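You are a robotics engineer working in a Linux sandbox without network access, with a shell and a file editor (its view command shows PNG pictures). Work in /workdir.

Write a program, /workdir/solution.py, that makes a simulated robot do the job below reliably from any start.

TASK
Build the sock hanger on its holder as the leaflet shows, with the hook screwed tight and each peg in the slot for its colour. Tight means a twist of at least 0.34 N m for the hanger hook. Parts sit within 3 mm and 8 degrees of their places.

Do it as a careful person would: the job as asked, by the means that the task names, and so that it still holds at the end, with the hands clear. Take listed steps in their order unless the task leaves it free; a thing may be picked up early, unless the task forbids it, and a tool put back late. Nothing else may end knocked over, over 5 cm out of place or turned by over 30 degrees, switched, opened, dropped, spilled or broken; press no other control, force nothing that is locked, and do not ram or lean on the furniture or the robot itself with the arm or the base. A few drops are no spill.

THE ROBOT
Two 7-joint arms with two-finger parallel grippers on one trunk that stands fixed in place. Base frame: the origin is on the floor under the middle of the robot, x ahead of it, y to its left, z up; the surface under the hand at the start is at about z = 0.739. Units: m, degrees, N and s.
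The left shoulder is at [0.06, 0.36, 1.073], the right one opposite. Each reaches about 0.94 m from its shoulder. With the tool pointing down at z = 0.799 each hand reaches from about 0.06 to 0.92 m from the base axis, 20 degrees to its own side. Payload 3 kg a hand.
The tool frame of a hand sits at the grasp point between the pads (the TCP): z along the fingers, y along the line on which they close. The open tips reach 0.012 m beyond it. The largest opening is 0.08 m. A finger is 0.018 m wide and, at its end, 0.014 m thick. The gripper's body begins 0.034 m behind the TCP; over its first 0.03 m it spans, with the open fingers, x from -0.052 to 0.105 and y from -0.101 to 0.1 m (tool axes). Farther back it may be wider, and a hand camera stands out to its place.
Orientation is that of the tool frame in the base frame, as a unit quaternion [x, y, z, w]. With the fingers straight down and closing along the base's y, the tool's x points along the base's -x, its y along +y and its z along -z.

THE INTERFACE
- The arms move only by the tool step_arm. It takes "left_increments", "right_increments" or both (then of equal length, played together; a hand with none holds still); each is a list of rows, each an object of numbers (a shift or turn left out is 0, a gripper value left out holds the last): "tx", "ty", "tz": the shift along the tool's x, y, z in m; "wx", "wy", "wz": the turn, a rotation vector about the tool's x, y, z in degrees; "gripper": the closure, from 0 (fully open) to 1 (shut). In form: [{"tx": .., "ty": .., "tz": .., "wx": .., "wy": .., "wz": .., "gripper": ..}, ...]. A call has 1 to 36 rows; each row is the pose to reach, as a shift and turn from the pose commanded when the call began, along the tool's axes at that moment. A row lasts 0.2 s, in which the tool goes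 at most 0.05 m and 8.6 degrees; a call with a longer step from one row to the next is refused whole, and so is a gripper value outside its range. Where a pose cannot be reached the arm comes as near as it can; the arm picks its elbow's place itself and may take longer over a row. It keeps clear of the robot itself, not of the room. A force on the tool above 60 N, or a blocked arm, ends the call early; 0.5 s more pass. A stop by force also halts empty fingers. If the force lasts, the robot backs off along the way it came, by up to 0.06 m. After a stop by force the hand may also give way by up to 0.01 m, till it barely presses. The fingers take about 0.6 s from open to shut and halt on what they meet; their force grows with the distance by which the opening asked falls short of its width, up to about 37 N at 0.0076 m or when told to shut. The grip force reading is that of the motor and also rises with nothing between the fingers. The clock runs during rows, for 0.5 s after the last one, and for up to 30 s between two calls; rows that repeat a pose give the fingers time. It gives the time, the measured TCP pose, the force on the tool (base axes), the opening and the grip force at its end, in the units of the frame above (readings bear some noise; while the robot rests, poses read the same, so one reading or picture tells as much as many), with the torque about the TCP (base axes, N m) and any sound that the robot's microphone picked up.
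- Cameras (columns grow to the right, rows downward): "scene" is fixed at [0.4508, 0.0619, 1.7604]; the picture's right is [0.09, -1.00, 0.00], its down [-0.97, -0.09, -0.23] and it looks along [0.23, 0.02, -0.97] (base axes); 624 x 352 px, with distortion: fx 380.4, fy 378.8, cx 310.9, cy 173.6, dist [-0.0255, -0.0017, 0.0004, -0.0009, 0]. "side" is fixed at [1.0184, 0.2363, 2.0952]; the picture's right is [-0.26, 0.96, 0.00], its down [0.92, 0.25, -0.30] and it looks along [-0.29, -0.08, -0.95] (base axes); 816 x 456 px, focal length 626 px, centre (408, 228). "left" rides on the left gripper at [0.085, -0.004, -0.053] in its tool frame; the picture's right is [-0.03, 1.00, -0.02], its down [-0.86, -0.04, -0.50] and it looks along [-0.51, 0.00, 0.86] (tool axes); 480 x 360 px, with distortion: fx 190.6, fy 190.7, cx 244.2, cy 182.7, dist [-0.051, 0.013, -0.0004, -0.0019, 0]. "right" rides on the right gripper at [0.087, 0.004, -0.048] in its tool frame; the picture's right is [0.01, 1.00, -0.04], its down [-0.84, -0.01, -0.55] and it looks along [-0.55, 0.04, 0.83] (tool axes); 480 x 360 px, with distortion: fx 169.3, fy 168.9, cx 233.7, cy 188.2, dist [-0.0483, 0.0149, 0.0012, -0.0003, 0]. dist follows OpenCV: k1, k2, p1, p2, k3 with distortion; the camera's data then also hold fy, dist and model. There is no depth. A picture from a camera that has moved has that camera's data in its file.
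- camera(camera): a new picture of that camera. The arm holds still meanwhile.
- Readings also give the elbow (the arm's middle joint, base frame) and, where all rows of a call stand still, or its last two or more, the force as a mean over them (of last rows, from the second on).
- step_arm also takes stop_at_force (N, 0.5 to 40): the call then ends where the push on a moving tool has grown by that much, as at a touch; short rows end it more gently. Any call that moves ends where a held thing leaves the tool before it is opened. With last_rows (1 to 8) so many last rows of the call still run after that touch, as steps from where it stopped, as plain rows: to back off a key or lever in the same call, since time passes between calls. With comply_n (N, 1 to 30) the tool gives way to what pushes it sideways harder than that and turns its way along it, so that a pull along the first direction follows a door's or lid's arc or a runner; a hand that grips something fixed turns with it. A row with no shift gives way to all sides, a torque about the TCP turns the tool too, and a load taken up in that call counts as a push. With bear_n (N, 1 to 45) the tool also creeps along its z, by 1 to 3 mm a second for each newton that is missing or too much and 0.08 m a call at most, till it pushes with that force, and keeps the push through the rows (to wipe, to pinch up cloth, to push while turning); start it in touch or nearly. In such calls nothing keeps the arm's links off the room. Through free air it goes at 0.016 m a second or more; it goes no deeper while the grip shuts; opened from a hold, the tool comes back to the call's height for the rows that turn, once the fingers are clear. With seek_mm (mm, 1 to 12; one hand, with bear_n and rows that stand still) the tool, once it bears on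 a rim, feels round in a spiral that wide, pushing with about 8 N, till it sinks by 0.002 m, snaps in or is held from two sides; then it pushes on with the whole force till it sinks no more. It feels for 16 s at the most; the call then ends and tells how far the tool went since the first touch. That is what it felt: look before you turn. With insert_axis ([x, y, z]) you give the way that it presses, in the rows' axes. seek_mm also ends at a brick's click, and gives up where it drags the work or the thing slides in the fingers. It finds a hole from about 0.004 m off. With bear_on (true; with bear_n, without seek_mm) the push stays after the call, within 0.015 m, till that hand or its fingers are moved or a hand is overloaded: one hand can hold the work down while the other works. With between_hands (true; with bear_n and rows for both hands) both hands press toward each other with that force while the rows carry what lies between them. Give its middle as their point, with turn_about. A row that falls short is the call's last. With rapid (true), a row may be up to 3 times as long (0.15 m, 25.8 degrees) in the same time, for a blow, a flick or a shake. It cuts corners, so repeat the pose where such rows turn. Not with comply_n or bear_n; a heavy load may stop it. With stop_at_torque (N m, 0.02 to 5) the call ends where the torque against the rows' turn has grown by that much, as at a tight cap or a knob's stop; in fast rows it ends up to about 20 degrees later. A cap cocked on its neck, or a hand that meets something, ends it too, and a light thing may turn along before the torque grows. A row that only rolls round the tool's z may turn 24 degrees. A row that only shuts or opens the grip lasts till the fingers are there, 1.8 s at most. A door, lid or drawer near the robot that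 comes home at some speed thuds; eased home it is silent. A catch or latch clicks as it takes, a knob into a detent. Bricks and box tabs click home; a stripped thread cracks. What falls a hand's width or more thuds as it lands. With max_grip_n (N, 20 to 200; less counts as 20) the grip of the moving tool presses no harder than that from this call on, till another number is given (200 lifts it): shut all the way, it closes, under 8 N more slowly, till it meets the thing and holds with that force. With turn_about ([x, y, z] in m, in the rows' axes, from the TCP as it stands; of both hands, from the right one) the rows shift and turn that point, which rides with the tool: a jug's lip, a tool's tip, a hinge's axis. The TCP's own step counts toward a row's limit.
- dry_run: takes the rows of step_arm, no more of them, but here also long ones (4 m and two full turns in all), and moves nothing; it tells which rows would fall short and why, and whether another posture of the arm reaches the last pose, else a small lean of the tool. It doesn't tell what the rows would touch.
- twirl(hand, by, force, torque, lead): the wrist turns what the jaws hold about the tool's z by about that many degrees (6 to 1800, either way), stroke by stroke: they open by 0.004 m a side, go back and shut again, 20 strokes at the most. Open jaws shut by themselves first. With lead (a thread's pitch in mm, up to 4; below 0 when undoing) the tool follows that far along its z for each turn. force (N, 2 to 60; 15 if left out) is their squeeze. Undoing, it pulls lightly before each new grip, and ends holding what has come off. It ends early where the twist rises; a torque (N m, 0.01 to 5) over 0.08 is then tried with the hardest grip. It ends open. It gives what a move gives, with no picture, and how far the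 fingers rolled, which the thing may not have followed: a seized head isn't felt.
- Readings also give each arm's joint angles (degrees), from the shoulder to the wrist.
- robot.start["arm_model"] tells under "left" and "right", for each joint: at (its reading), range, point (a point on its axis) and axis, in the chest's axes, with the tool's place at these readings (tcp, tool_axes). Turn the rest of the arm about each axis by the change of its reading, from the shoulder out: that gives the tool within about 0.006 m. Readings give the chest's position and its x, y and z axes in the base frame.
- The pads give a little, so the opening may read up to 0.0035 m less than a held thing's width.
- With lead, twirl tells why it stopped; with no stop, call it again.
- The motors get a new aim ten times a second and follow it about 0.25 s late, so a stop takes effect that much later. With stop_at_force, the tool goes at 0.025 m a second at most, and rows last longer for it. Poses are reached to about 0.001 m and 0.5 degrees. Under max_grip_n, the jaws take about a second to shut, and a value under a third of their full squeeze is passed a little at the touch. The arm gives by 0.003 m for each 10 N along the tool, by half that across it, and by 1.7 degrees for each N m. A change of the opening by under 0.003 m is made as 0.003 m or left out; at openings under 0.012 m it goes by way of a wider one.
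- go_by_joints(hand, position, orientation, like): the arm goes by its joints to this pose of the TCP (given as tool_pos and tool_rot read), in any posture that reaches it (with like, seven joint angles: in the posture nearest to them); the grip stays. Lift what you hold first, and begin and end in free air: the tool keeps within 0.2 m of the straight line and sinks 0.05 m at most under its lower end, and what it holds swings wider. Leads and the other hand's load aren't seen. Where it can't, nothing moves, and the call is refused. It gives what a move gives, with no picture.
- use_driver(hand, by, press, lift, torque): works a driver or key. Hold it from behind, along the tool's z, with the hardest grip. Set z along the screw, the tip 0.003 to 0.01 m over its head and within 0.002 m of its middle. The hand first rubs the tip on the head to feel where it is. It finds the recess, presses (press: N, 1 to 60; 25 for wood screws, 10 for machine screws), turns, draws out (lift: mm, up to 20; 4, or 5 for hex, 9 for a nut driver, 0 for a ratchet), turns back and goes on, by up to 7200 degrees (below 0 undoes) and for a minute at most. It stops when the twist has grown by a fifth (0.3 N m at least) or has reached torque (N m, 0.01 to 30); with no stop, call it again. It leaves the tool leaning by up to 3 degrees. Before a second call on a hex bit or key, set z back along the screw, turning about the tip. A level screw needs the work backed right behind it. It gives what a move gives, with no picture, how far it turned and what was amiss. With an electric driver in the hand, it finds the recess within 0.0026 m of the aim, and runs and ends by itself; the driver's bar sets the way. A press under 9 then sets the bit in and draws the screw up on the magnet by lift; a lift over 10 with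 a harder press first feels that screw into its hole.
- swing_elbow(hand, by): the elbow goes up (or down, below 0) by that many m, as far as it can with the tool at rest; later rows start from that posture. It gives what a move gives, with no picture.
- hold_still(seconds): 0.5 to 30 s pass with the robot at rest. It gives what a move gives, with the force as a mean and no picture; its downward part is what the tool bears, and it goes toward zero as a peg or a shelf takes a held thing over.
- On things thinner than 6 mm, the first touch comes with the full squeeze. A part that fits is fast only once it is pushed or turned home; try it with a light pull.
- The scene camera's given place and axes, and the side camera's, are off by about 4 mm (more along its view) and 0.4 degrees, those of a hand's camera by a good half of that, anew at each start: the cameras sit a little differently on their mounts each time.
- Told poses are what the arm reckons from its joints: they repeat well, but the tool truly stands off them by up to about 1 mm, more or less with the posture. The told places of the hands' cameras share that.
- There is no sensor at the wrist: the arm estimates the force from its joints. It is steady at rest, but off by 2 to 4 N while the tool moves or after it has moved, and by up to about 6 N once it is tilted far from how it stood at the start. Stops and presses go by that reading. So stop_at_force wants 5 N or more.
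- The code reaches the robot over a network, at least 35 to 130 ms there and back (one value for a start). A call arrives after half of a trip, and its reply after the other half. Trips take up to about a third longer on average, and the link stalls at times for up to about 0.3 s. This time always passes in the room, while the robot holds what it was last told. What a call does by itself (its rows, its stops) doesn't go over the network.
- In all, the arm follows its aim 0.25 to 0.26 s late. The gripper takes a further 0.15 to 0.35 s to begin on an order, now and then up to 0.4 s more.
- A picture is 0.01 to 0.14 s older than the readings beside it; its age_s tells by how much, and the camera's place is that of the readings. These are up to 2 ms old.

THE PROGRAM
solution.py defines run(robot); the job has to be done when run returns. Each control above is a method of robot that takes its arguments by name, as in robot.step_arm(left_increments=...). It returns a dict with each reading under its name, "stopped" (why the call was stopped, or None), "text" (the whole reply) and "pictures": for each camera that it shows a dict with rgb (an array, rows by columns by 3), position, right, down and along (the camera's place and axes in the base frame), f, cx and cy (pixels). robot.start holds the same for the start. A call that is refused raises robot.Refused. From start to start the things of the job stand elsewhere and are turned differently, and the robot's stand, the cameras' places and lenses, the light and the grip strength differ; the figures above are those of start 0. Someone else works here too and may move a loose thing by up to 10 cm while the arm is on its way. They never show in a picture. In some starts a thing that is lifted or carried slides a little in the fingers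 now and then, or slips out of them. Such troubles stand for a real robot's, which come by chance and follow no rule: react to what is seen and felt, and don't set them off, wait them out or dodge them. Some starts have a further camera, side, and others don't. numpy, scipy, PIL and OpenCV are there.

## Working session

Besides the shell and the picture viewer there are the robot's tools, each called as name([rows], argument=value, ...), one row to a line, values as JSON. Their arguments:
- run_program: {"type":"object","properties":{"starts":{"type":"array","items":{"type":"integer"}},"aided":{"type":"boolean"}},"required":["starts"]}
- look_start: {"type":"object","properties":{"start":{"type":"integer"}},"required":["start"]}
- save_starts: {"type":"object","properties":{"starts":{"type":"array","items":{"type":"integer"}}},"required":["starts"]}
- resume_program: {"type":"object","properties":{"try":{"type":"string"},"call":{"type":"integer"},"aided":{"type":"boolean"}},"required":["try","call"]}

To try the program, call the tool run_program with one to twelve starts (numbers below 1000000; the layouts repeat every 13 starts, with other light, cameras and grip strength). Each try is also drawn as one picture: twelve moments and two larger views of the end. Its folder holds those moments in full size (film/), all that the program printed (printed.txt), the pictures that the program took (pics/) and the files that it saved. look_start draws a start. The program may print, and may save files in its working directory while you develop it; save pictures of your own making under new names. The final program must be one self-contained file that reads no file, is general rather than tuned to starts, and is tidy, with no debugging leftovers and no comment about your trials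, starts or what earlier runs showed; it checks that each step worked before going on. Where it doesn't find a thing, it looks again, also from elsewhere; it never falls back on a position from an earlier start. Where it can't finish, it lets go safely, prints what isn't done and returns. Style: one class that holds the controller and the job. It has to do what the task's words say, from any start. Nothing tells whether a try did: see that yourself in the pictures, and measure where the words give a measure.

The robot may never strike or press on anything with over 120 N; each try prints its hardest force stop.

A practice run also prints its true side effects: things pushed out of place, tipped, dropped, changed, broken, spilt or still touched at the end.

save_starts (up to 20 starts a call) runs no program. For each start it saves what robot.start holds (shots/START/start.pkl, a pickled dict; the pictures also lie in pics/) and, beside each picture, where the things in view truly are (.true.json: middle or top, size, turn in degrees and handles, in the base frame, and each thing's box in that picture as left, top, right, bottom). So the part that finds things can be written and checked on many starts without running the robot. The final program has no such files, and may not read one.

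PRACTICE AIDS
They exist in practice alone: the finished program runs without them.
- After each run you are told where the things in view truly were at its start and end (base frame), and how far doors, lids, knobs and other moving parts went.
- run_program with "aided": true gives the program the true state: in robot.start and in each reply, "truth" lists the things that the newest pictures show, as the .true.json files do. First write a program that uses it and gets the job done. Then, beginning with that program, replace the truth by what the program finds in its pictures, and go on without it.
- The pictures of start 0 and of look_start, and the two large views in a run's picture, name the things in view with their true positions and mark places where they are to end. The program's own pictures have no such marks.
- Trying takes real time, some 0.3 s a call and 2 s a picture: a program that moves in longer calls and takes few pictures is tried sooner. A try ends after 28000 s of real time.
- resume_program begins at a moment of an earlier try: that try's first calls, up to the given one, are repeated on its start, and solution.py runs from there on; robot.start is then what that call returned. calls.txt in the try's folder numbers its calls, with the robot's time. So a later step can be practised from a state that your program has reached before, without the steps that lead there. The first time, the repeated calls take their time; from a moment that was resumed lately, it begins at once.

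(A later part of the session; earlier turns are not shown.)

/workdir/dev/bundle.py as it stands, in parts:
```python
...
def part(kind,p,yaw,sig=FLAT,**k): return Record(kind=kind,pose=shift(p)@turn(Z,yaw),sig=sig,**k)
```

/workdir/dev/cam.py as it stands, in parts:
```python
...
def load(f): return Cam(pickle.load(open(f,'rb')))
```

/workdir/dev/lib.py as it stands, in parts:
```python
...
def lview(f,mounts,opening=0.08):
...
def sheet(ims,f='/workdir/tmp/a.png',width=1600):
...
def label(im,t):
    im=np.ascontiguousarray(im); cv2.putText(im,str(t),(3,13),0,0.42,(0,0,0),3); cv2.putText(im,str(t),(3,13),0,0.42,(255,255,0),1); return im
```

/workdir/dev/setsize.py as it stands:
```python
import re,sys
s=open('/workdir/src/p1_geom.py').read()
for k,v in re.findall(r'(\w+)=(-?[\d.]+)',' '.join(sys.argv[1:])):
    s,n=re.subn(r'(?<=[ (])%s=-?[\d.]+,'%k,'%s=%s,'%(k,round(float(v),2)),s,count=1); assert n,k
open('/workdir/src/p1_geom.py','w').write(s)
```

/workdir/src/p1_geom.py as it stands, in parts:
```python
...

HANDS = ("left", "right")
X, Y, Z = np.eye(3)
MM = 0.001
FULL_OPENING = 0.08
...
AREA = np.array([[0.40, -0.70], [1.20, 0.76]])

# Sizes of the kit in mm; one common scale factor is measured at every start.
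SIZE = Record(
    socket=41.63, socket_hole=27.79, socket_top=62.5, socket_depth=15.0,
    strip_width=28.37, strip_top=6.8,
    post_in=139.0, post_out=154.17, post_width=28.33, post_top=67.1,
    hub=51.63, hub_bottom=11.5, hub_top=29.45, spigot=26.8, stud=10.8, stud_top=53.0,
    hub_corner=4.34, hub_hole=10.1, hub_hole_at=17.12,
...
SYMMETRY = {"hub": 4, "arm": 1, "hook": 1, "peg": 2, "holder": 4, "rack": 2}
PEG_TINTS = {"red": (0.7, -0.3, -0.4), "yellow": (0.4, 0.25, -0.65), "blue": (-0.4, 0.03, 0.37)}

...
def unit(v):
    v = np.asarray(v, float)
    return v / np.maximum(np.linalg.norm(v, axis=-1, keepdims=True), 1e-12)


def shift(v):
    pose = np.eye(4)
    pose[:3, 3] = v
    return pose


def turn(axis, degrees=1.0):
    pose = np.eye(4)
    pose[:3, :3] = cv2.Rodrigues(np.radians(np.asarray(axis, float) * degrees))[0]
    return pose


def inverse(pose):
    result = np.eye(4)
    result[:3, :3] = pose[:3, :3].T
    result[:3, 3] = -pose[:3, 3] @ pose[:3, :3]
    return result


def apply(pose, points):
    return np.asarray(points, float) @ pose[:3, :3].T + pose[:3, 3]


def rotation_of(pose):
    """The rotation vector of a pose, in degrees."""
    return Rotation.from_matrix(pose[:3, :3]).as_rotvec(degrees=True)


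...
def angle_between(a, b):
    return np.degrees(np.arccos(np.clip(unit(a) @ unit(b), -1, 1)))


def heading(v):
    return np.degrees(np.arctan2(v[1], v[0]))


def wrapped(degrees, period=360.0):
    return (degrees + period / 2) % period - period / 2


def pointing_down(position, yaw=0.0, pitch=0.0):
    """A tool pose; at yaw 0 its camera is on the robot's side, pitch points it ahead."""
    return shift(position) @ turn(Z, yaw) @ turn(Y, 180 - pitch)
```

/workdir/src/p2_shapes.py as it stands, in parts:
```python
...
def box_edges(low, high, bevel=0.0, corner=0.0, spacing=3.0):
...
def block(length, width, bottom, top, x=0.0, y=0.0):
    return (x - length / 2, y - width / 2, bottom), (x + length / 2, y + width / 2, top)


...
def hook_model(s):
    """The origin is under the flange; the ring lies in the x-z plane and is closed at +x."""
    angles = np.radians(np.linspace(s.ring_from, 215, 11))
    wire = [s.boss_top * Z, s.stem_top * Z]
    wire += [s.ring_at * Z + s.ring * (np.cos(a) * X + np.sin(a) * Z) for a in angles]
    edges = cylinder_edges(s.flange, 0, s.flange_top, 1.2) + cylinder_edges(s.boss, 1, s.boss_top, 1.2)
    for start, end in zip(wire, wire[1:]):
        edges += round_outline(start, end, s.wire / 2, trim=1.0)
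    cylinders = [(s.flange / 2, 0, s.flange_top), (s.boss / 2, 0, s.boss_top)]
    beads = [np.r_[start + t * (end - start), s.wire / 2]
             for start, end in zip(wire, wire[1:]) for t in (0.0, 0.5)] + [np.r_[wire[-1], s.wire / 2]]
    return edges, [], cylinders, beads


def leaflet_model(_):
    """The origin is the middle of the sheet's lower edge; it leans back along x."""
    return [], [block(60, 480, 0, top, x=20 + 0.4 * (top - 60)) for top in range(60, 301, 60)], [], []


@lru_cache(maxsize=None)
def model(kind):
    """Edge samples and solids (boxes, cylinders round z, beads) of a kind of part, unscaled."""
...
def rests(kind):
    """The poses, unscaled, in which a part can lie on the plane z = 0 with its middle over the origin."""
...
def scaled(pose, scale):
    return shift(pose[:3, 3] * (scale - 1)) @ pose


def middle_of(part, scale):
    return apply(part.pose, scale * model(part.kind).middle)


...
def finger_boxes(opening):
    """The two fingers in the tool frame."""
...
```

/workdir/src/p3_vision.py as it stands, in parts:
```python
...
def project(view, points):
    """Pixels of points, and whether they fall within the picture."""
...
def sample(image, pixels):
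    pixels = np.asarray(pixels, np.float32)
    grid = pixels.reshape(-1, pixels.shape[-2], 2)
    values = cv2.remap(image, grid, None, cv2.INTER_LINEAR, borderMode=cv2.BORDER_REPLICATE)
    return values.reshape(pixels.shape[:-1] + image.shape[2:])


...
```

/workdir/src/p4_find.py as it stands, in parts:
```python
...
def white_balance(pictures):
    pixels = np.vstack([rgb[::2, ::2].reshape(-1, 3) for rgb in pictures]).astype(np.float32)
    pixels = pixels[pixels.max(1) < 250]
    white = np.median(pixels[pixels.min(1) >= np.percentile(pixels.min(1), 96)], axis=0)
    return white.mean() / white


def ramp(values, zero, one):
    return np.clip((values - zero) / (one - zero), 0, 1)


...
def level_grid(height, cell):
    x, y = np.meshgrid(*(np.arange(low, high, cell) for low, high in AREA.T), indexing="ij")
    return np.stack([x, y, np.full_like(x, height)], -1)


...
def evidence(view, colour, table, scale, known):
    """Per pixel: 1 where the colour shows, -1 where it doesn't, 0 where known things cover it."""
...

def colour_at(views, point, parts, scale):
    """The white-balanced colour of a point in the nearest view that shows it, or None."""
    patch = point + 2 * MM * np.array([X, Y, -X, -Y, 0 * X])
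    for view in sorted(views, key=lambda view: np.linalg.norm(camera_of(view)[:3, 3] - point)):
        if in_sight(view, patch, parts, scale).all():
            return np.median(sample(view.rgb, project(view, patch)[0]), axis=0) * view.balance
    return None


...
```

View /workdir/tmp/a.png

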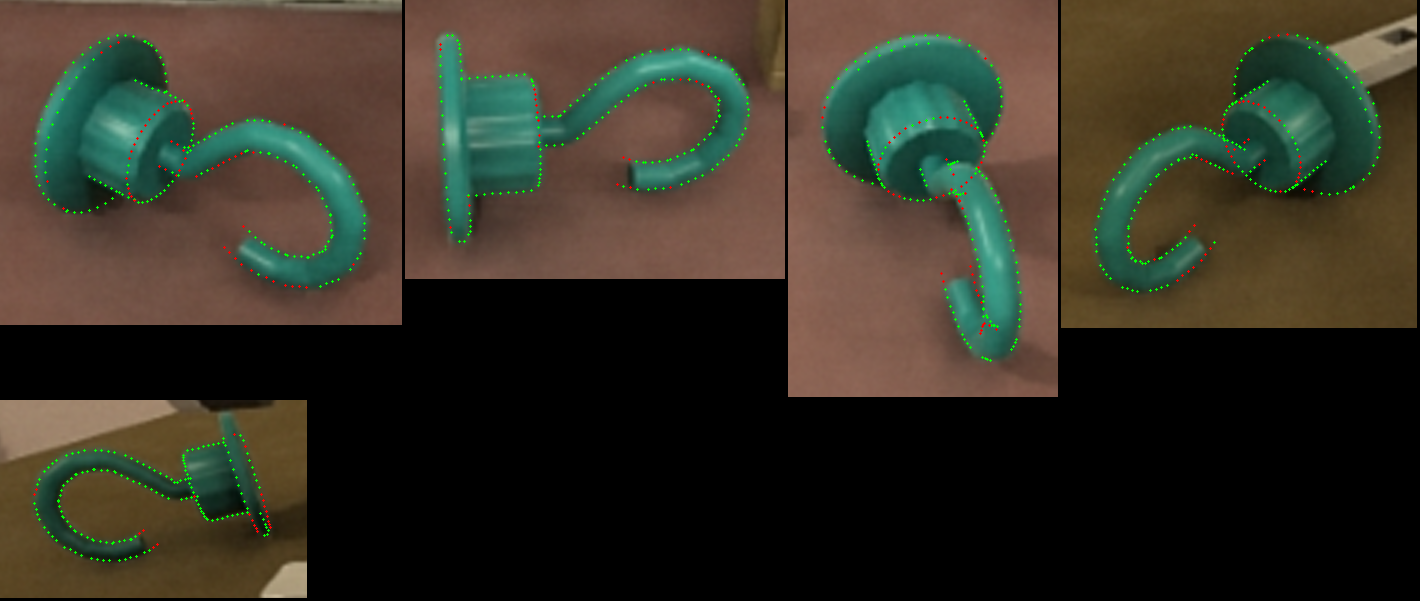

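```bash
cd /workdir && python3 dev/setsize.py flange=50.8 flange_top=4.4 boss=28.9 boss_top=21.5 wire=7.2 ring=18.75 ring_at=54.5 stem_top=29.4 ring_from=-33.7 && sed -i 's/s.ring_from, 215, 11/s.ring_from, 204, 11/' src/p2_shapes.py && python3 - <<'E'
import pickle
for n in range(20):
    s=pickle.load(open(f'/workdir/shots/{n}/start.pkl','rb'))
    if n==0: print(s['arm_model']); print(s.keys())
    if n%3==0: print(n,s['chest position'],s['arm_model']['left']['joints'][1]['point'] if 'joints' in s['arm_model']['left'] else '',s['left_tool_pos'],s['right_tool_pos'])
E
cat runs/006_start18/printed.txt | cut -c1-260 | sed -n 10,32p
```

```text
{'left': {'at': [8.42, -7.26, 6.42, 134.8, 0.98, 52.52, 14.12], 'range': [[-164.0, 164.0], [-99.0, 99.0], [-164.0, 164.0], [6.0, 174.0], [-164.0, 164.0], [-33.0, 179.0], [-209.0, 119.0]], 'point': [[0.06, 0.36, 0.0], [0.06, 0.36, 0.0], [0.0205, 0.3658, 0.3135], [0.0996, 0.3448, 0.3238], [0.4431, 0.2566, 0.155], [0.4431, 0.2566, 0.155], [0.5282, 0.2352, 0.0479]], 'axis': [[0.0, 0.0, -1.0], [0.1464, 0.9892, 0.0], [0.125, -0.0185, -0.992], [0.2552, 0.9668, 0.0141], [-0.7684, 0.1939, 0.6098], [0.2451, 0.9695, 0.0006], [0.0016, -0.001, 1.0]], 'slides': [False, False, False, False, False, False, False], 'tcp': [0.5281, 0.2353, -0.0521], 'tool_axes': [[-1.0, 0.0011, 0.0016], [0.0011, 1.0, 0.001], [-0.0016, 0.001, -1.0]]}, 'right': {'at': [16.33, -7.16, 6.26, 127.28, 0.87, 59.96, 22.08], 'range': [[-164.0, 164.0], [-99.0, 99.0], [-164.0, 164.0], [6.0, 174.0], [-164.0, 164.0], [-33.0, 179.0], [-209.0, 119.0]], 'point': [[0.06, -0.36, 0.0], [0.06, -0.36, 0.0], [0.0222, -0.3711, 0.3135], [0.0977, -0.3396, 0.3238], [0.4433, -0.1979, 0.2022], [0.4433, -0.1979, 0.2022], [0.5246, -0.1649, 0.095]], 'axis': [[0.0, 0.0, 1.0], [-0.2812, 0.9597, 0.0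], [-0.1197, -0.0351, 0.9922], [-0.3834, 0.9235, -0.0136], [0.8012, 0.3252, -0.5024], [-0.3763, 0.9265, -0.0005], [-0.0017, -0.0012, -1.0]], 'slides': [False, False, False, False, False, False, False], 'tcp': [0.5245, -0.165, -0.005], 'tool_axes': [[-1.0, -0.0004, 0.0017], [-0.0004, 1.0, -0.0012], [-0.0017, -0.0012, -1.0]]}}
dict_keys(['stopped', 'text', 'time_s', 'left_tool_pos', 'left_tool_rot', 'left_ft_force', 'left_wrist_torque', 'left_grip_width', 'left_gripper_force', 'left_joint angles', 'left_elbow', 'right_tool_pos', 'right_tool_rot', 'right_ft_force', 'right_wrist_torque', 'right_grip_width', 'right_gripper_force', 'right_joint angles', 'right_elbow', 'chest position', 'chest axes', 'pictures', 'arm_model'])
0 [-0.0001, -0.0, 1.0727]  [0.5281, 0.2353, 1.0209] [0.5245, -0.1652, 1.068]
3 [0.0001, 0.0001, 1.0731]  [0.5692, 0.2636, 1.011] [0.57, -0.1605, 1.0213]
6 [0.0, 0.0001, 1.073]  [0.5608, 0.1594, 1.0225] [0.6198, -0.2932, 1.0317]
9 [-0.0, -0.0001, 1.073]  [0.5643, 0.1589, 1.0054] [0.4973, -0.2915, 1.0684]
12 [-0.0, 0.0001, 1.073]  [0.6523, 0.1177, 1.0649] [0.5182, -0.3535, 1.0845]
15 [-0.0001, -0.0003, 1.0728]  [0.4844, 0.3131, 1.0043] [0.6005, -0.1709, 1.0369]
18 [0.0001, 0.0002, 1.0731]  [0.6446, 0.2581, 1.0417] [0.6056, -0.2899, 1.0452]
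left move [ 0.7352 -0.0098  0.9125] err [-0.2 -0.8  0. ] [-0.12 -0.3  -0.08] F [1.2, 0.1, -0.6] w 0.0801 0.1 None [30.9, 51.3, -3.4, 63.7, 3.0, 64.8, 72.4] 21.4 []
left move [0.625 0.166 0.9  ] err [-0.8 -0.9  0.2] [ 0.08  0.21 -0.18] F [1.6, -2.1, -0.3] w 0.0801 0.1 None [9.0, 21.6, 10.3, 116.7, -5.5, 42.4, -20.5] 24.5 []
left move [0.625 0.166 0.85 ] err [-0.3 -0.8  0. ] [ 0.08  0.21 -0.07] F [1.8, 0.9, -0.2] w 0.0801 0.0 None [9.7, 27.2, 9.4, 116.7, -7.1, 36.8, -19.4] 25.4 []
left move [0.625 0.166 0.777] err [-0.4 -0.7 -0.4] [-0.02  0.26 -0.07] F [0.7, 1.9, 0.0] w 0.0801 0.1 None [11.0, 36.3, 7.6, 115.0, -9.1, 29.5, -18.0] 29.0 []
left move [0.625 0.166 0.777] err [-0.4 -0.6 -0.3] [-0.02  0.26 -0.07] F [0.6, 1.6, 0.0] w 0.0493 42.1 None [11.0, 36.3, 7.7, 115.0, -9.1, 29.5, -18.0] 30.8 []
time_s: 30.8
left_tool_pos: [0.6246, 0.1654, 0.7767]
left_tool_rot: [0.367, 0.93, -0.001, -0.002]
left_ft_force: [0.6, 1.6, 0.0]
left_mean force: [0.56, 1.71, -0.01]
left_wrist_torque: [-0.19, 0.21, 0.12]
left_grip_width: 0.0493
left_gripper_force: 42.1
left_joint angles: [11.0, 36.3, 7.7, 115.0, -9.1, 29.5, -18.0]
left_elbow: [0.3059, 0.3008, 1.279]
right_tool_pos: [0.4496, -0.4001, 1.05]
right_tool_rot: [0.0, 1.0, 0.0, 0.0]
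right_ft_force: [-0.4, 1.1, 0.9]
right_mean force: [-0.43, 1.03, 0.91]
right_wrist_torque: [-0.11, -0.12, 0.05]
right_grip_width: 0.0801
right_gripper_force: 0.1
right_joint angles: [-0.6, -26.2, -5.0, 148.4, -2.6, 57.7, -3.8]
```

```bash
cd /workdir && cat > src/p5_plan.py <<'E'
# ----------------------------------------------------------------- reach and clearance

def posture(hand, tools):
    """Roughly how an arm with its elbow up stands for each of the tool poses."""
    axes, shoulder = tools[..., :3, :3], SHOULDER * (1, SIDES[hand], 1)
    flange = tools[..., :3, 3] - WRIST_BACK * axes[..., 2]
    home = unit((shoulder - flange) * (1, 1, 0))
    offset = unit(np.einsum("...i,...ij->...j", home, axes) * (1, 1, 0))
    wrist = flange + WRIST_OFFSET * np.einsum("...ij,...j->...i", axes, offset)
    stretch = np.linalg.norm(shoulder - wrist, axis=-1)
    corner = np.arccos(np.clip((FOREARM ** 2 + stretch ** 2 - UPPER_ARM ** 2) / (2 * FOREARM * stretch), -1, 1))
    rise = np.arcsin((shoulder - wrist)[..., 2] / stretch)
    slope = np.arctan2(-axes[..., 2, 2], -(home * axes[..., 2]).sum(-1))
    roll = SIDES[hand] * np.degrees(np.arctan2(offset[..., 1], offset[..., 0]))
    return Record(shoulder=shoulder, wrist=wrist, stretch=stretch, roll=wrapped(roll - ROLL_MIDDLE),
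                  bend=np.degrees(slope - corner - rise) - 12,
                  sideways=np.degrees(np.arcsin(np.abs(np.cross(home, axes[..., 2])[..., 2]).clip(0, 1))))


def strain(hand, tools):
    """How awkward tool poses are for an arm; infinite where it can't take them."""
    arm = posture(hand, tools)
    lean = np.degrees(np.arccos(-tools[..., 2, 2].clip(-1, 1)))
    roll_left = ROLL_RANGE - np.abs(arm.roll) - 0.7 * arm.sideways
    cost = lean / 15 + 4 * ramp(arm.stretch, 0.685, 0.716) + ramp(roll_left, 90, 0) + 2 * ramp(arm.bend, 5, -25)
    return np.where((arm.stretch < 0.716) & (roll_left > 8) & (arm.bend > -25), cost, np.inf)


def route(hand, start, end, step=0.04, turn_step=8.0):
    """Tool poses from start to end along a line, turning the way round that the wrist can."""
    lean = angle_between(start[:3, 2], end[:3, 2])
    axis = unit(np.cross(Z, end[:3, 2] @ start[:3, :3]))
    twist = heading((inverse(start @ turn(axis, lean)) @ end)[:3, 0])
    expected = SIDES[hand] * (posture(hand, start).roll - posture(hand, end).roll)
    twist = expected + wrapped(twist - expected)
    way = end[:3, 3] - start[:3, 3]
    count = int(max(np.linalg.norm(way) / step, np.hypot(lean, twist) / turn_step)) + 1
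    return [shift(t * way) @ start @ turn(axis, t * lean) @ turn(Z, t * twist)
            for t in np.arange(1, count + 1) / count]


def rows_for(origin, poses):
    steps = [inverse(origin) @ pose for pose in poses]
    return [dict(zip(("tx", "ty", "tz", "wx", "wy", "wz"), np.r_[step[:3, 3], rotation_of(step)].tolist()))
            for step in steps]


E
python3 - <<'E'
s=open('/workdir/src/p1_geom.py').read()
s=s.replace('''HANDS = ("left", "right")
''','''HANDS = ("left", "right")
SIDES = {"left": 1, "right": -1}
''').replace('''
# Sizes of the kit''','''
SHOULDER = np.array([0.06, 0.36, 1.073])
UPPER_ARM, FOREARM, WRIST_OFFSET, WRIST_BACK = 0.3266, 0.3928, 0.088, 0.207
ROLL_MIDDLE, ROLL_RANGE = -45.0, 164.0

# Sizes of the kit''')
open('/workdir/src/p1_geom.py','w').write(s)
E
cat > dev/e4.py <<'E'
import pickle
def run(robot):
    rng=np.random.default_rng(0); out=[]; shown=set()
    for i in range(260):
        h=HANDS[i%2]
        T0=shift(robot.start[h+'_tool_pos']); T0[:3,:3]=Rotation.from_quat(robot.start[h+'_tool_rot']).as_matrix()
        while True:
            a=rng.uniform(0,360)
            T=shift([rng.uniform(0.55,0.92),SIDES[h]*rng.uniform(-0.15,0.5),rng.uniform(0.77,0.85)])@turn(turn(Z,a)[:3,0],rng.choice([0,15,30,45,45,60]))@pointing_down([0,0,0],rng.uniform(0,360))
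            p=posture(h,T)
            if p.stretch<0.73 and p.bend>-45: break
        r=route(h,T0,shift(0.15*Z)@T,0.3,45)+[T]
        d=robot.dry_run(**{h+'_increments':rows_for(T0,r)})
        k=''.join(c for c in d['text'] if c.isalpha())[:60]
        if k not in shown and len(shown)<5: shown.add(k); print({a:b for a,b in d.items()})
        out.append((h,T,d))
    pickle.dump(out,open('dry.pkl','wb'))
E
cat src/p*.py dev/e4.py > solution.py
```

```text
(no output)
```

run_program(starts=[0], aided=true)

```text
start 0: the program ran to its end; ended at 13 s after 260 calls; force stops 0; side effects: none; picture: runs/007_start0/film.png
truly, at the start (base frame, m): hanger hub middle [0.749, 0.234, 0.765], turned -135.0 degrees; hanger arm middle [0.534, 0.34, 0.75], turned -63.0 degrees; hanger arm middle [0.687, 0.351, 0.75], turned -71.0 degrees; hanger arm middle [0.811, 0.422, 0.75], turned -56.0 degrees; hanger arm middle [0.625, 0.178, 0.75], turned 76.0 degrees; hanger peg middle [0.604, -0.134, 0.786], turned 95.0 degrees; hanger peg middle [0.652, -0.173, 0.786], turned 95.0 degrees; hanger peg middle [0.814, -0.14, 0.786], turned 97.0 degrees; hanger peg middle [0.645, -0.087, 0.786], turned -86.0 degrees; hanger peg middle [0.853, -0.091, 0.786], turned 97.0 degrees; hanger peg middle [0.6, -0.091, 0.786], turned 95.0 degrees; hanger peg middle [0.803, -0.054, 0.786], turned 97.0 degrees; hanger peg middle [0.859, -0.134, 0.786], turned 97.0 degrees; hanger peg middle [0.649, -0.13, 0.786], turned 95.0 degrees; hanger peg middle [0.848, -0.049, 0.786], turned -79.0 degrees; hanger peg middle [0.608, -0.177, 0.786], turned 92.0 degrees
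truly, at the end (base frame, m): hanger hub middle [0.749, 0.234, 0.765], turned -135.0 degrees; hanger arm middle [0.534, 0.34, 0.75], turned -63.0 degrees; hanger arm middle [0.687, 0.351, 0.75], turned -71.0 degrees; hanger arm middle [0.811, 0.422, 0.75], turned -56.0 degrees; hanger arm middle [0.625, 0.178, 0.75], turned 76.0 degrees; hanger peg middle [0.604, -0.134, 0.786], turned 95.0 degrees; hanger peg middle [0.652, -0.173, 0.786], turned 95.0 degrees; hanger peg middle [0.814, -0.14, 0.786], turned 97.0 degrees; hanger peg middle [0.645, -0.087, 0.786], turned -86.0 degrees; hanger peg middle [0.853, -0.091, 0.786], turned 97.0 degrees; hanger peg middle [0.6, -0.091, 0.786], turned 95.0 degrees; hanger peg middle [0.803, -0.054, 0.786], turned 97.0 degrees; hanger peg middle [0.859, -0.134, 0.786], turned 97.0 degrees; hanger peg middle [0.649, -0.13, 0.786], turned 95.0 degrees; hanger peg middle [0.848, -0.049, 0.786], turned -79.0 degrees; hanger peg middle [0.608, -0.177, 0.786], turned 92.0 degrees
 the arm reaches the last pose)', 'right hand would fall short': 'row 5, 6 (row 5: the arm is stretched; short by 0.042 m and 189.0 degrees; another posture of the arm reaches the last pose)', 'truth': [{'name': 'hanger hub', 'centre': [0.749, 0.234, 0.765], 'size': [0.051, 0.051, 0.052], 'yaw': -135.0, 'tilt': 0, 'foot_top_z': [0.739, 0.79]}, {'name': 'hanger arm', 'centre': [0.534, 0.34, 0.75], 'size': [0.139, 0.021, 0.023], 'yaw': -63.0, 'tilt': 0, 'foot_top_z': [0.739, 0.761]}, {'name': 'hanger arm', 'centre': [0.687, 0.351, 0.75], 'size': [0.139, 0.021, 0.023], 'yaw': -71.0, 'tilt': 0, 'foot_top_z': [0.739, 0.761]}, {'name': 'hanger arm', 'centre': [0.811, 0.422, 0.75], 'size': [0.139, 0.021, 0.023], 'yaw': -56.0, 'tilt': 0, 'foot_top_z': [0.739, 0.761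]}, {'name': 'hanger arm', 'centre': [0.625, 0.178, 0.75], 'size': [0.139, 0.021, 0.023], 'yaw': 76.0, 'tilt': 0, 'foot_top_z': [0.739, 0.761]}, {'name': 'hanger peg', 'centre': [0.604, -0.134, 0.786], 'size': [0.019, 0.019, 0.083], 'yaw': 95.0, 'tilt': 0, 'foot_top_z': [0.744, 0.827]}, {'name': 'hanger peg', 'centre': [0.652, -0.173, 0.786], 'size': [0.019, 0.019, 0.083], 'yaw': 95.0, 'tilt': 0, 'foot_top_z': [0.744, 0.827]}, {'name': 'hanger peg', 'centre': [0.814, -0.14, 0.786], 'size': [0.019, 0.019, 0.083], 'yaw': 97.0, 'tilt': 0, 'foot_top_z': [0.744, 0.827]}, {'name': 'hanger peg', 'centre': [0.645, -0.087, 0.786], 'size': [0.019, 0.019, 0.083], 'yaw': -86.0, 'tilt': 0, 'foot_top_z': [0.744, 0.827]}, {'name': 'hanger peg', 'centre': [0.853, -0.091, 0.786], 'size': [0.019, 0.019, 0.083], 'yaw': 97.0, 'tilt': 0, 'foot_top_z': [0.744, 0.827]}, {'name': 'hanger peg', 'centre': [0.6, -0.091, 0.786], 'size': [0.019, 0.019, 0.083], 'yaw': 95.0, 'tilt': 0, 'foot_top_z': [0.744, 0.827]}, {'name': 'hanger peg', 'centre': [0.803, -0.054, 0.786], 'size': [0.019, 0.019, 0.083], 'yaw': 97.0, 'tilt': 0, 'foot_top_z': [0.744, 0.827]}, {'name': 'hanger peg', 'centre': [0.859, -0.134, 0.786], 'size': [0.019, 0.019, 0.083], 'yaw': 97.0, 'tilt': 0, 'foot_top_z': [0.744, 0.827]}, {'name': 'hanger peg', 'centre': [0.649, -0.13, 0.786], 'size': [0.019, 0.019, 0.083], 'yaw': 95.0, 'tilt': 0, 'foot_top_z': [0.744, 0.827]}, {'name': 'hanger peg', 'centre': [0.848, -0.049, 0.786], 'size': [0.019, 0.019, 0.083], 'yaw': -79.0, 'tilt': 0, 'foot_top_z': [0.744, 0.827]}, {'name': 'hanger peg', 'centre': [0.608, -0.177, 0.786], 'size': [0.019, 0.019, 0.083], 'yaw': 92.0, 'tilt': 0, 'foot_top_z': [0.744, 0.827]}], 'pictures': {}}
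```

```bash
cd /workdir && cat > dev/t2.py <<'E'
from lib import *
D=pickle.load(open('runs/007_start0/dry.pkl','rb')); seen=set(); n=[0,0,0,0]
for h,T,d in D:
    k=tuple(x for x in d if x not in('truth',))
    if k not in seen: seen.add(k); print({a:d[a] for a in k})
for h,T,d in D:
    bad=d.get(h+' hand would fall short'); p=posture(h,T); ok=np.isfinite(strain(h,T)); n[2*int(ok)+int(bad is None)]+=1
    if ok==(bad is not None) and (ok or p.stretch>0.716 or p.bend<-25): print(h[0],'pred',ok,'str %.3f roll %.0f bend %.0f side %.0f lean %.0f'%(p.stretch,p.roll,p.bend,p.sideways,angle_between(T[:3,2],-Z)),(bad or '')[:110])
print(n)
E
python3 dev/t2.py
```

```text
{'stopped': None, 'text': 'left hand would fall short: row 2, 3 (row 2: joint 1 at its end (1 is at the shoulder); short by 0.038 m and 3.0 degrees; another posture of the arm reaches the last pose)', 'left hand would fall short': 'row 2, 3 (row 2: joint 1 at its end (1 is at the shoulder); short by 0.038 m and 3.0 degrees; another posture of the arm reaches the last pose)', 'pictures': {}}
{'stopped': None, 'text': 'every row is in reach', 'every row is in reach': '', 'pictures': {}}
{'stopped': None, 'text': 'right hand would fall short: row 5, 6 (row 5: joint 7 at its end (1 is at the shoulder); short by 0.005 m and 34.0 degrees; another posture of the arm reaches the last pose)', 'right hand would fall short': 'row 5, 6 (row 5: joint 7 at its end (1 is at the shoulder); short by 0.005 m and 34.0 degrees; another posture of the arm reaches the last pose)', 'pictures': {}}
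l pred True str 0.636 roll 53 bend 27 side 0 lean 15 row 2, 3 (row 2: joint 1 at its end (1 is at the shoulder); short by 0.038 m and 3.0 degrees; another posture 
l pred False str 0.561 roll 75 bend -38 side 21 lean 60 
r pred False str 0.718 roll -98 bend 108 side 20 lean 45 
r pred True str 0.604 roll -155 bend 6 side 2 lean 30 row 5, 6 (row 5: joint 7 at its end (1 is at the shoulder); short by 0.005 m and 34.0 degrees; another posture
l pred False str 0.458 roll 117 bend -33 side 20 lean 45 
r pred True str 0.585 roll -145 bend 20 side 5 lean 15 row 5, 6, 7 (row 5: joint 7 at its end (1 is at the shoulder); short by 0.008 m and 47.0 degrees; another post
l pred False str 0.518 roll 28 bend -28 side 9 lean 45 
l pred False str 0.527 roll -12 bend -32 side 34 lean 60 
r pred False str 0.539 roll 143 bend -33 side 28 lean 60 
l pred True str 0.713 roll 79 bend 91 side 19 lean 30 row 2, 3 (row 2: the arm would meet the other arm; short by 0.107 m and 9.0 degrees; no clear posture reaches 
l pred True str 0.703 roll -135 bend 7 side 6 lean 45 row 5, 6 (row 5: the arm is stretched; short by 0.051 m and 177.0 degrees; another posture of the arm reaches 
r pred False str 0.388 roll 52 bend -35 side 15 lean 45 
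l pred True str 0.661 roll -115 bend 25 side 40 lean 45 row 5, 6 (row 5: the arm would meet the other arm; short by 0.013 m and 61.0 degrees; another posture of the a
l pred True str 0.579 roll -122 bend 25 side 6 lean 15 row 5, 6 (row 5: the arm would meet the other arm; short by 0.015 m and 76.0 degrees; another posture of the a
r pred True str 0.593 roll -56 bend 22 side 2 lean 15 row 4, 5 (row 4: the arm would meet the other arm; short by 0.03 m and 12.0 degrees; another posture of the ar
l pred True str 0.711 roll -111 bend 61 side 45 lean 45 row 4, 5, 6 (row 4: the arm would meet the other arm; short by 0.029 m and 16.0 degrees; another posture of th
l pred True str 0.483 roll -130 bend 28 side 0 lean 0 row 5, 6 (row 5: joint 7 at its end (1 is at the shoulder); short by 0.001 m and 21.0 degrees; another posture
r pred True str 0.609 roll -33 bend 50 side 43 lean 45 row 3, 4 (row 3: the arm would meet the other arm; short by 0.085 m and 42.0 degrees; another posture of the a
l pred True str 0.705 roll 19 bend 95 side 11 lean 30 row 3 (row 3: the arm would meet the other arm; short by 0.131 m and 0.0 degrees; no clear posture reaches the
l pred False str 0.515 roll -44 bend -31 side 2 lean 45 
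r pred True str 0.595 roll 23 bend 35 side 45 lean 45 row 2, 3 (row 2: the arm would meet the other arm; short by 0.031 m and 11.0 degrees; another posture of the a
l pred True str 0.702 roll -132 bend 47 side 27 lean 30 row 5, 6 (row 5: joint 7 at its end (1 is at the shoulder); short by 0.007 m and 33.0 degrees; another posture
l pred False str 0.570 roll -137 bend -36 side 9 lean 60 
l pred True str 0.523 roll -127 bend -2 side 36 lean 45 row 5, 6, 7 (row 5: the arm would meet the other arm; short by 0.043 m and 261.0 degrees; another posture of t
r pred False str 0.441 roll -179 bend -27 side 19 lean 45 
l pred True str 0.664 roll 11 bend 54 side 0 lean 0 row 2, 3 (row 2: the arm would meet the other arm; short by 0.072 m and 14.0 degrees; no clear posture reaches
r pred True str 0.604 roll -127 bend 46 side 0 lean 0 row 5, 6 (row 5: joint 7 at its end (1 is at the shoulder); short by 0.006 m and 35.0 degrees; another posture
l pred True str 0.614 roll -134 bend 57 side 27 lean 30 row 5, 6 (row 5: joint 7 at its end (1 is at the shoulder); short by 0.004 m and 32.0 degrees; another posture
l pred True str 0.461 roll -144 bend 6 side 5 lean 15 row 5, 6 (row 5: joint 7 at its end (1 is at the shoulder); short by 0.001 m and 3.0 degrees; another posture 
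r pred True str 0.655 roll -124 bend 78 side 36 lean 45 row 5, 6 (row 5: joint 7 at its end (1 is at the shoulder); short by 0.005 m and 48.0 degrees; another posture
l pred False str 0.716 roll 151 bend 49 side 4 lean 15 
r pred False str 0.448 roll 14 bend -30 side 19 lean 45 
r pred False str 0.527 roll 135 bend -42 side 24 lean 60 
r pred False str 0.720 roll -9 bend 110 side 25 lean 45 
l pred True str 0.624 roll 13 bend 46 side 0 lean 0 row 2, 3 (row 2: the arm would meet the other arm; short by 0.114 m and 23.0 degrees; no clear posture reaches
r pred True str 0.578 roll 97 bend 23 side 43 lean 45 row 3 (row 3: the arm would meet the other arm; short by 0.123 m and 0.0 degrees; another posture of the arm r
r pred False str 0.515 roll -72 bend -37 side 39 lean 60 
r pred True str 0.458 roll -139 bend 24 side 0 lean 0 row 5, 6 (row 5: joint 2, 7 at its end (1 is at the shoulder); short by 0.001 m and 10.0 degrees; another post
r pred False str 0.722 roll -42 bend 58 side 10 lean 15 
l pred False str 0.512 roll 80 bend -43 side 29 lean 60 
l pred False str 0.719 roll 147 bend 65 side 30 lean 30 
r pred False str 0.366 roll -136 bend -40 side 12 lean 45 
r pred True str 0.708 roll 39 bend 81 side 6 lean 15 row 3 (row 3: the arm would meet the other arm; short by 0.122 m and 0.0 degrees; no clear posture reaches the
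r pred False str 0.593 roll 45 bend -25 side 37 lean 60 
l pred True str 0.674 roll -142 bend 58 side 15 lean 15 row 5, 6, 7 (row 5: the arm would meet the other arm; short by 0.019 m and 101.0 degrees; no clear posture rea
r pred True str 0.626 roll 144 bend 55 side 11 lean 15 row 2, 3 (row 2: the arm would meet the other arm; short by 0.039 m and 8.0 degrees; no clear posture reaches 
[30, 45, 26, 159]
```

```bash
cd /workdir && python3 - <<'E'
s=open('src/p5_plan.py').read()
i=s.index("def rows_for")
s=s[:i]+'''def rows_for(origin, poses):
    """The rows for step_arm; their rotation vectors run on beyond half a turn."""
    rows, last = [], np.zeros(3)
    for pose in poses:
        step = inverse(origin) @ pose
        vector = rotation_of(step)
        last = min((vector, vector - 360 * unit(vector)), key=lambda v: np.linalg.norm(v - last))
        rows.append(dict(zip(("tx", "ty", "tz", "wx", "wy", "wz"), np.r_[step[:3, 3], last].tolist())))
    return rows


def surface_points(boxes, spacing):
    points = []
    for low, high in boxes:
        steps = [np.linspace(a, b, int((b - a) / spacing) + 2) for a, b in zip(low, high)]
        grid = np.array(list(product(*steps)))
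        points.append(grid[((grid == low) | (grid == high)).any(1)])
    return np.vstack(points)


@lru_cache(maxsize=None)
def hand_points(opening):
    """Points on a hand in its tool frame, and the room to keep under each of them."""
    fingers = surface_points(finger_boxes(opening), 7 * MM)
    body = np.vstack([surface_points(MM * np.array(HAND_FRONT), 10 * MM),
                      surface_points(MM * np.array(HAND_BACK), 25 * MM)])
    return np.vstack([fingers, body]), np.r_[np.full(len(fingers), 0.5 * MM), np.full(len(body), 5 * MM)]


@lru_cache(maxsize=None)
def part_points(kind):
    shape = model(kind)
    return np.vstack([shape.corners, shape.points[::3]])


def cells_of(points):
    return (points[..., :2] - AREA[0]) / MM


def relief(parts, table, scale):
    """Height maps of the table with the parts on it, which are widened by each of the margins."""
    heights = np.full(np.int32(cells_of(AREA[1])), table, np.float32)
    pieces = [piece for part in parts for piece in np.split(
        apply(part.pose, scale * model(part.kind).corners), model(part.kind).piece_ends)]
    for piece in sorted(pieces, key=lambda piece: piece[:, 2].max()):
        hull = cv2.convexHull(np.int32(16 * cells_of(piece)[:, ::-1]))
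        cv2.fillConvexPoly(heights, hull, piece[:, 2].max(), shift=4)
    maps = []
    for more in np.diff([0, *MARGIN_COSTS]):
        heights = cv2.dilate(heights, cv2.getStructuringElement(cv2.MORPH_ELLIPSE, (2 * int(more) + 1,) * 2))
        maps.append(heights)
    return maps


def depth_in(heights, points):
    """How far points lie under a height map."""
    cells = np.int32(cells_of(points) + 0.5).clip(0, np.array(heights.shape) - 1)
    return heights[cells[..., 0], cells[..., 1]] - points[..., 2]


def placed(poses, points):
    return points @ poses[:, :3, :3].transpose(0, 2, 1) + poses[:, None, :3, 3]


def lift_needed(hand, tools, opening, heights):
    """How far each tool pose has to go up for hand and forearm to clear a height map."""
    points, room = hand_points(round(opening, 3))
    arm = posture(hand, tools)
    disc = surface_points([((-0.07, -0.07, -0.07), (0.07, 0.07, -0.069))], 0.025)[::2]
    forearm = [(arm.wrist + back * unit(arm.shoulder - arm.wrist))[:, None] + disc for back in (0.0, 0.13)]
    return np.maximum((depth_in(heights, placed(tools, points)) + room).max(1),
                      depth_in(heights, np.hstack(forearm)).max(1))


def pose_costs(hand, tools, opening, maps):
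    """The strain of tool poses plus a price for little room; infinite where they can't be taken."""
    costs = strain(hand, tools)
    clear = np.flatnonzero(np.isfinite(costs))
    for heights, price in zip(maps, MARGIN_COSTS.values()):
        if len(clear):
            touching = np.concatenate([lift_needed(hand, tools[some], opening, heights) > 0
                                       for some in np.array_split(clear, len(clear) // 300 + 1)])
            costs[clear[touching]] += price
            clear = clear[~touching]
    return costs


# -------------------------------------------------------------------------------- grips

def grips_for(part, scale):
    """Tool poses in the part's frame that close level on it, and a price for each."""
    s, size, options = SIZE, scale * MM, []
    if part.kind == "hub":
        for yaw, pitch in product(range(0, 360, 90), range(-50, 51, 10)):
            options.append((pointing_down(size * (s.hub_top - 3.5) * Z, yaw, pitch), 0))
    elif part.kind == "arm":
        for x, yaw, pitch in product(range(-35, 56, 15), (0, 180), range(-40, 41, 10)):
            options.append((pointing_down(size * (x * X + (s.arm_top - 1) * Z), yaw, pitch), abs(x + 20) / 25))
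    elif part.kind == "hook":
        for angle, yaw in product(range(-30, 121, 15), (0, 180)):
            options.append((shift(size * s.ring_at * Z) @ turn(Y, angle)
                            @ pointing_down(size * (s.ring - 1) * Z, yaw), 0))
    else:
        upright = part.pose[2, 2] > 0.9
        yaws = range(0, 360, 15) if upright else heading(part.pose[2]) + np.array([0, 180])
        for yaw, pitch in product(yaws, range(-40, 41, 10) if upright else range(-120, 121, 15)):
            lowest = apply(pointing_down(0 * Z, yaw, pitch), (-9 * MM * np.sign(pitch), 0, 12 * MM))
            centred = 1 if abs(pitch) > 50 else min(abs(pitch) / 70, 1)
            if abs(pitch) > 60:
                position = size * 4 * Z - lowest * (1, 1, 0) - unit(part.pose[2, :3] * (1, 1, 0)) * 7 * MM
            elif upright:
                position = 1.2 * MM * Z - lowest * (centred, centred, 1)
            else:
                position = -3 * MM * Z - lowest * Z + unit(part.pose[2, :3] * (1, 1, 0)) * 7.5 * MM
            options.append((pointing_down(position, yaw, pitch), 0))
    options = [(grip, price) for grip, price in options if abs((part.pose @ grip)[2, 1]) < 0.3]
    return np.reshape([grip for grip, _ in options], (-1, 4, 4)), np.array([price for _, price in options])


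def stations_for(part, maps, table, scale, ground):
    """Poses on free spots of the table in which a part can be put down on its way."""
    free = np.zeros(maps[0].shape, np.uint8)
    cv2.fillConvexPoly(free, cv2.convexHull(np.int32(cells_of(ground)[:, ::-1])), 1)
    room = cv2.distanceTransform(free & (maps[0] < table + MM), cv2.DIST_L2, 3)[::10, ::10]
    spots = level_grid(table, 0.01)[:len(room), :room.shape[1]]
    merit = np.where(room > 30, room.clip(0, 90) - 150 * np.linalg.norm(spots - (0.66, 0.15, table), axis=-1), -99)
    resting = [turn(Z, -heading(pose[:3, 2] + pose[:3, 1] * MM)) @ scaled(pose, scale) for pose in rests(part.kind)
               if pose[2, 2] > 0.99 and part.kind != "peg"]
    if part.pose[2, 2] < 0.9:
        resting.append(shift(-middle_of(part, scale) * (1, 1, 0) - lowest_of(part, scale) * Z) @ part.pose)
    poses = []
    for _ in range(7):
        best = np.unravel_index(merit.argmax(), merit.shape)
        if merit[best] > -99:
            poses += [shift(spots[best]) @ turn(Z, yaw) @ pose for yaw, pose in product(range(0, 360, 30), resting)]
            merit[np.linalg.norm(spots - spots[best], axis=-1) < 0.1] = -99
    points = scale * part_points(part.kind)
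    return [pose for pose in poses
            if (depth_in(maps[-1], apply(pose, points)) + apply(pose, points)[:, 2]).max() < table + MM]


def lowest_of(part, scale):
    return apply(part.pose, scale * model(part.kind).corners)[:, 2].min()


def holding_costs(poses, grips, opening, maps):
    """Costs by pose of the part, hand and grip."""
    tools = (np.reshape(poses, (-1, 1, 4, 4)) @ grips).reshape(-1, 4, 4)
    return np.stack([pose_costs(hand, tools, opening, maps).reshape(len(poses), len(grips)) for hand in HANDS], 1)


def cheapest_hop(start, goals, stations):
    """The first move of the cheapest chain of moves to a goal, from holding costs.

    Gives the chain's cost and the numbers of the move's end (goals first), hand and grip.
    """
    ends = goals
    for _ in range(2 if len(stations) else 0):
        onward = (stations + ends.min(0)).min((1, 2)) + REGRIP_COST
        ends = np.vstack([goals, stations + onward[:, None, None]])
    totals = start + ends
    return (totals.min(), *np.unravel_index(totals.argmin(), totals.shape))


'''
s=s.replace("5, -25)","5, -30)").replace("bend > -25","bend > -30")
open('src/p5_plan.py','w').write(s)
s=open('src/p1_geom.py').read()
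s=s.replace('''ROLL_MIDDLE, ROLL_RANGE = -45.0, 164.0
''','''ROLL_MIDDLE, ROLL_RANGE = -45.0, 164.0

# Boxes round the gripper's body, its camera and the wrist, in mm in the tool frame.
HAND_FRONT = [((-19, -101, -50), (19, 101, -34)), ((-52, -28, -80), (-19, 28, -35)),
              ((62, -24, -80), (108, 24, -33))]
HAND_BACK = [((-26, -102, -75), (26, 102, -55)), ((-32, -104, -106), (32, 104, -75)),
             ((30, -24, -110), (108, 24, -80)), ((-52, -52, -250), (52, 52, -106))]
MARGIN_COSTS = {1: np.inf, 3: 6.0, 6: 2.0, 12: 0.7}
REGRIP_COST = 6.0
''').replace('''PEG_TINTS =''','''GRIP_WIDTH = {"hub": SIZE.hub, "arm": SIZE.arm_width, "hook": SIZE.wire, "peg": SIZE.head}
OPENING = {"hub": 0.068, "arm": 0.036, "hook": 0.026, "peg": 0.027}
PEG_TINTS =''').replace('''stem_top=29.4,
''','''stem_top=29.4,
    sheet_width=405.0, sheet_height=290.0, sheet_lean=30.0,
''')
open('src/p1_geom.py','w').write(s)
s=open('src/p2_shapes.py').read()
i=s.index("def leaflet_model"); j=s.index("@lru_cache",i)
s=s[:i]+'''def leaflet_model(s):
    """The origin is the middle of the sheet's lower edge; z runs up the sheet and x goes into it."""
    edges = [row for row in box_edges(*block(2, s.sheet_width, 0, s.sheet_height, x=1), spacing=8.0) if row[0] < 0.5]
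    return edges, [block(2, s.sheet_width, z, z + 10, x=1) for z in np.arange(0, s.sheet_height, 10)], [], []


'''+s[j:]
open('src/p2_shapes.py','w').write(s)
s=open('src/p4_find.py').read()
s=s.replace('''def colour_at(''','''def find_leaflet(views, table, scale, known):
    """The leaflet, found as a white sheet of its width that stands on the table, or None."""
    half, lean = SIZE.sheet_width / 2, turn(Y, SIZE.sheet_lean)
    across = np.linspace(12 - half, half - 12, 9)
    inside = [(0, y, 10) for y in across] + [(0, side * (half - 12), z) for side in (-1, 1) for z in (30, 60, 90)]
    outside = [(0, y, -12) for y in across] + [(0, side * (half + 14), z) for side in (-1, 1) for z in (10, 30, 50)]
    poses = np.array([shift((x, y, table)) @ turned for turned in [turn(Z, yaw) @ lean for yaw in range(-24, 25, 3)]
                      for x in np.arange(0.76, 1.14, 0.01) for y in np.arange(-0.45, 0.5, 0.015)])
    points = placed(poses, MM * np.array(inside + outside))
    total, count = 0, 0.5
    for view in views:
        pixels, shown = project(view, points)
        total, count = total + shown * sample(evidence(view, "white", table, scale, known), pixels), count + shown
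    scores = (total / count) @ np.repeat((1, -1), len(inside)) / (2 * len(inside))
    leaflet = Record(kind="leaflet", pose=poses[scores.argmax()], colour=None)
    leaflet.share = fit([leaflet], views, 1.0, (20, 20, 1, 0.2, 3, 4), (6, 5, 4, 3, 2), known, shift(leaflet.pose[:3, 3])).share
    leaflet.score = scores.max()
    return leaflet if scores.max() > 0.3 else None


def colour_at(''')
open('src/p4_find.py','w').write(s)
E
grep -n "stem_top" src/p1_geom.py
cat > dev/t3.py <<'E'
from lib import *
ims=[]
for d in sorted(glob.glob('runs/00[45]_start*')):
    known,F,s,z,m=pickle.load(open(f'tmp/{d[9:]}.pkl','rb'))
    V=[lview(f,m) for f in sorted(glob.glob(d+'/p0*.pkl')) if 'scene' not in f]
    for h in HANDS:
        g=white_balance([v.rgb for v in V if v.hand==h])
        for v in V:
            if v.hand==h: v.balance=g
    t=time.time(); L=find_leaflet(V,z,s,known+F)
    if L is None: print(d,None); continue
    print(d[9:],'%.2f %.2f'%(L.score,L.share),L.pose[:3,3],'yaw %.1f lean %.1f s %.3f t %.1f'%(heading(L.pose[:3,0]),angle_between(L.pose[:3,2],Z),s,time.time()-t))
    v=min(V,key=lambda v:abs(v.told[1,3]-L.pose[1,3]))
    a,b=np.meshgrid(np.arange(-250,250,1.3)*MM,np.arange(150,-30,-1.3)*MM)
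    im=sample(v.rgb,project(v,apply(L.pose,np.stack([0*a,-a,b],-1)))[0]); cv2.rectangle(im,(int(47.5/1.3),-5),(int(452.5/1.3),int(150/1.3)),(255,0,0),1)
    ims.append(label(im,d[14:]))
sheet(ims)
E
export OMP_NUM_THREADS=1; rm -f tmp/a.png; python3 dev/t3.py
```

```text
52:    wire=7.2, ring=18.75, ring_at=54.5, ring_from=-33.7, stem_top=29.4,Traceback (most recent call last):
  File "/workdir/dev/t3.py", line 10, in <module>
    t=time.time(); L=find_leaflet(V,z,s,known+F)
                     ~~~~~~~~~~~~^^^^^^^^^^^^^^^
  File "/workdir/src/p4_find.py", line 263, in find_leaflet
    total, count = total + shown * sample(evidence(view, "white", table, scale, known), pixels), count + shown
                                   ~~~~~~^^^^^^^^^^^^^^^^^^^^^^^^^^^^^^^^^^^^^^^^^^^^^^^^^^^^^^
  File "/workdir/src/p3_vision.py", line 49, in sample
    values = cv2.remap(image, grid, None, cv2.INTER_LINEAR, borderMode=cv2.BORDER_REPLICATE)
cv2.error: OpenCV(4.12.0) /io/opencv/modules/imgproc/src/imgwarp.cpp:1713: error: (-215:Assertion failed) dst.cols < SHRT_MAX && dst.rows < SHRT_MAX && src.cols < SHRT_MAX && src.rows < SHRT_MAX in function 'remap'
```

```bash
cd /workdir && sed -i 's/for yaw in range(-24, 25, 3)\]/for yaw in range(-18, 19, 3)]/; s/np.arange(-0.45, 0.5, 0.015)/np.arange(-0.4, 0.5, 0.015)/' src/p4_find.py; export OMP_NUM_THREADS=1; rm -f tmp/a.png; python3 dev/t3.py
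```

```text
start1 0.55 1.00 [ 0.969  -0.0205  0.7374] yaw 9.5 lean 29.3 s 1.026 t 0.9
start2 0.51 0.85 [0.8728 0.225  0.735 ] yaw 6.3 lean 30.1 s 0.993 t 0.8
start3 0.53 1.00 [0.9959 0.1705 0.7309] yaw -3.7 lean 29.1 s 1.031 t 0.7
start4 0.55 0.81 [0.9518 0.1286 0.7302] yaw 3.9 lean 31.3 s 1.003 t 0.8
start5 0.47 0.88 [0.9943 0.06   0.7467] yaw -7.6 lean 31.9 s 0.972 t 0.8
start6 0.46 0.90 [0.9728 0.0089 0.7318] yaw 4.2 lean 30.4 s 1.027 t 0.8
start10 0.48 0.94 [ 0.9966 -0.0311  0.745 ] yaw -3.6 lean 32.0 s 1.011 t 0.8
start11 0.47 0.89 [ 0.9879 -0.1757  0.7368] yaw 2.4 lean 25.3 s 0.996 t 0.8
start12 0.51 0.81 [ 1.0278 -0.0767  0.7369] yaw -1.3 lean 21.9 s 1.041 t 0.8
start13 0.48 1.00 [0.9717 0.1795 0.7387] yaw 3.4 lean 30.0 s 0.987 t 0.8
start7 0.43 0.87 [1.0138 0.1814 0.7315] yaw 5.1 lean 28.6 s 0.987 t 0.8
start8 0.53 1.00 [0.9402 0.0945 0.7463] yaw 6.6 lean 29.2 s 0.990 t 0.8
start9 0.42 0.95 [ 0.9858 -0.0872  0.7274] yaw -5.7 lean 29.9 s 0.978 t 0.8
```

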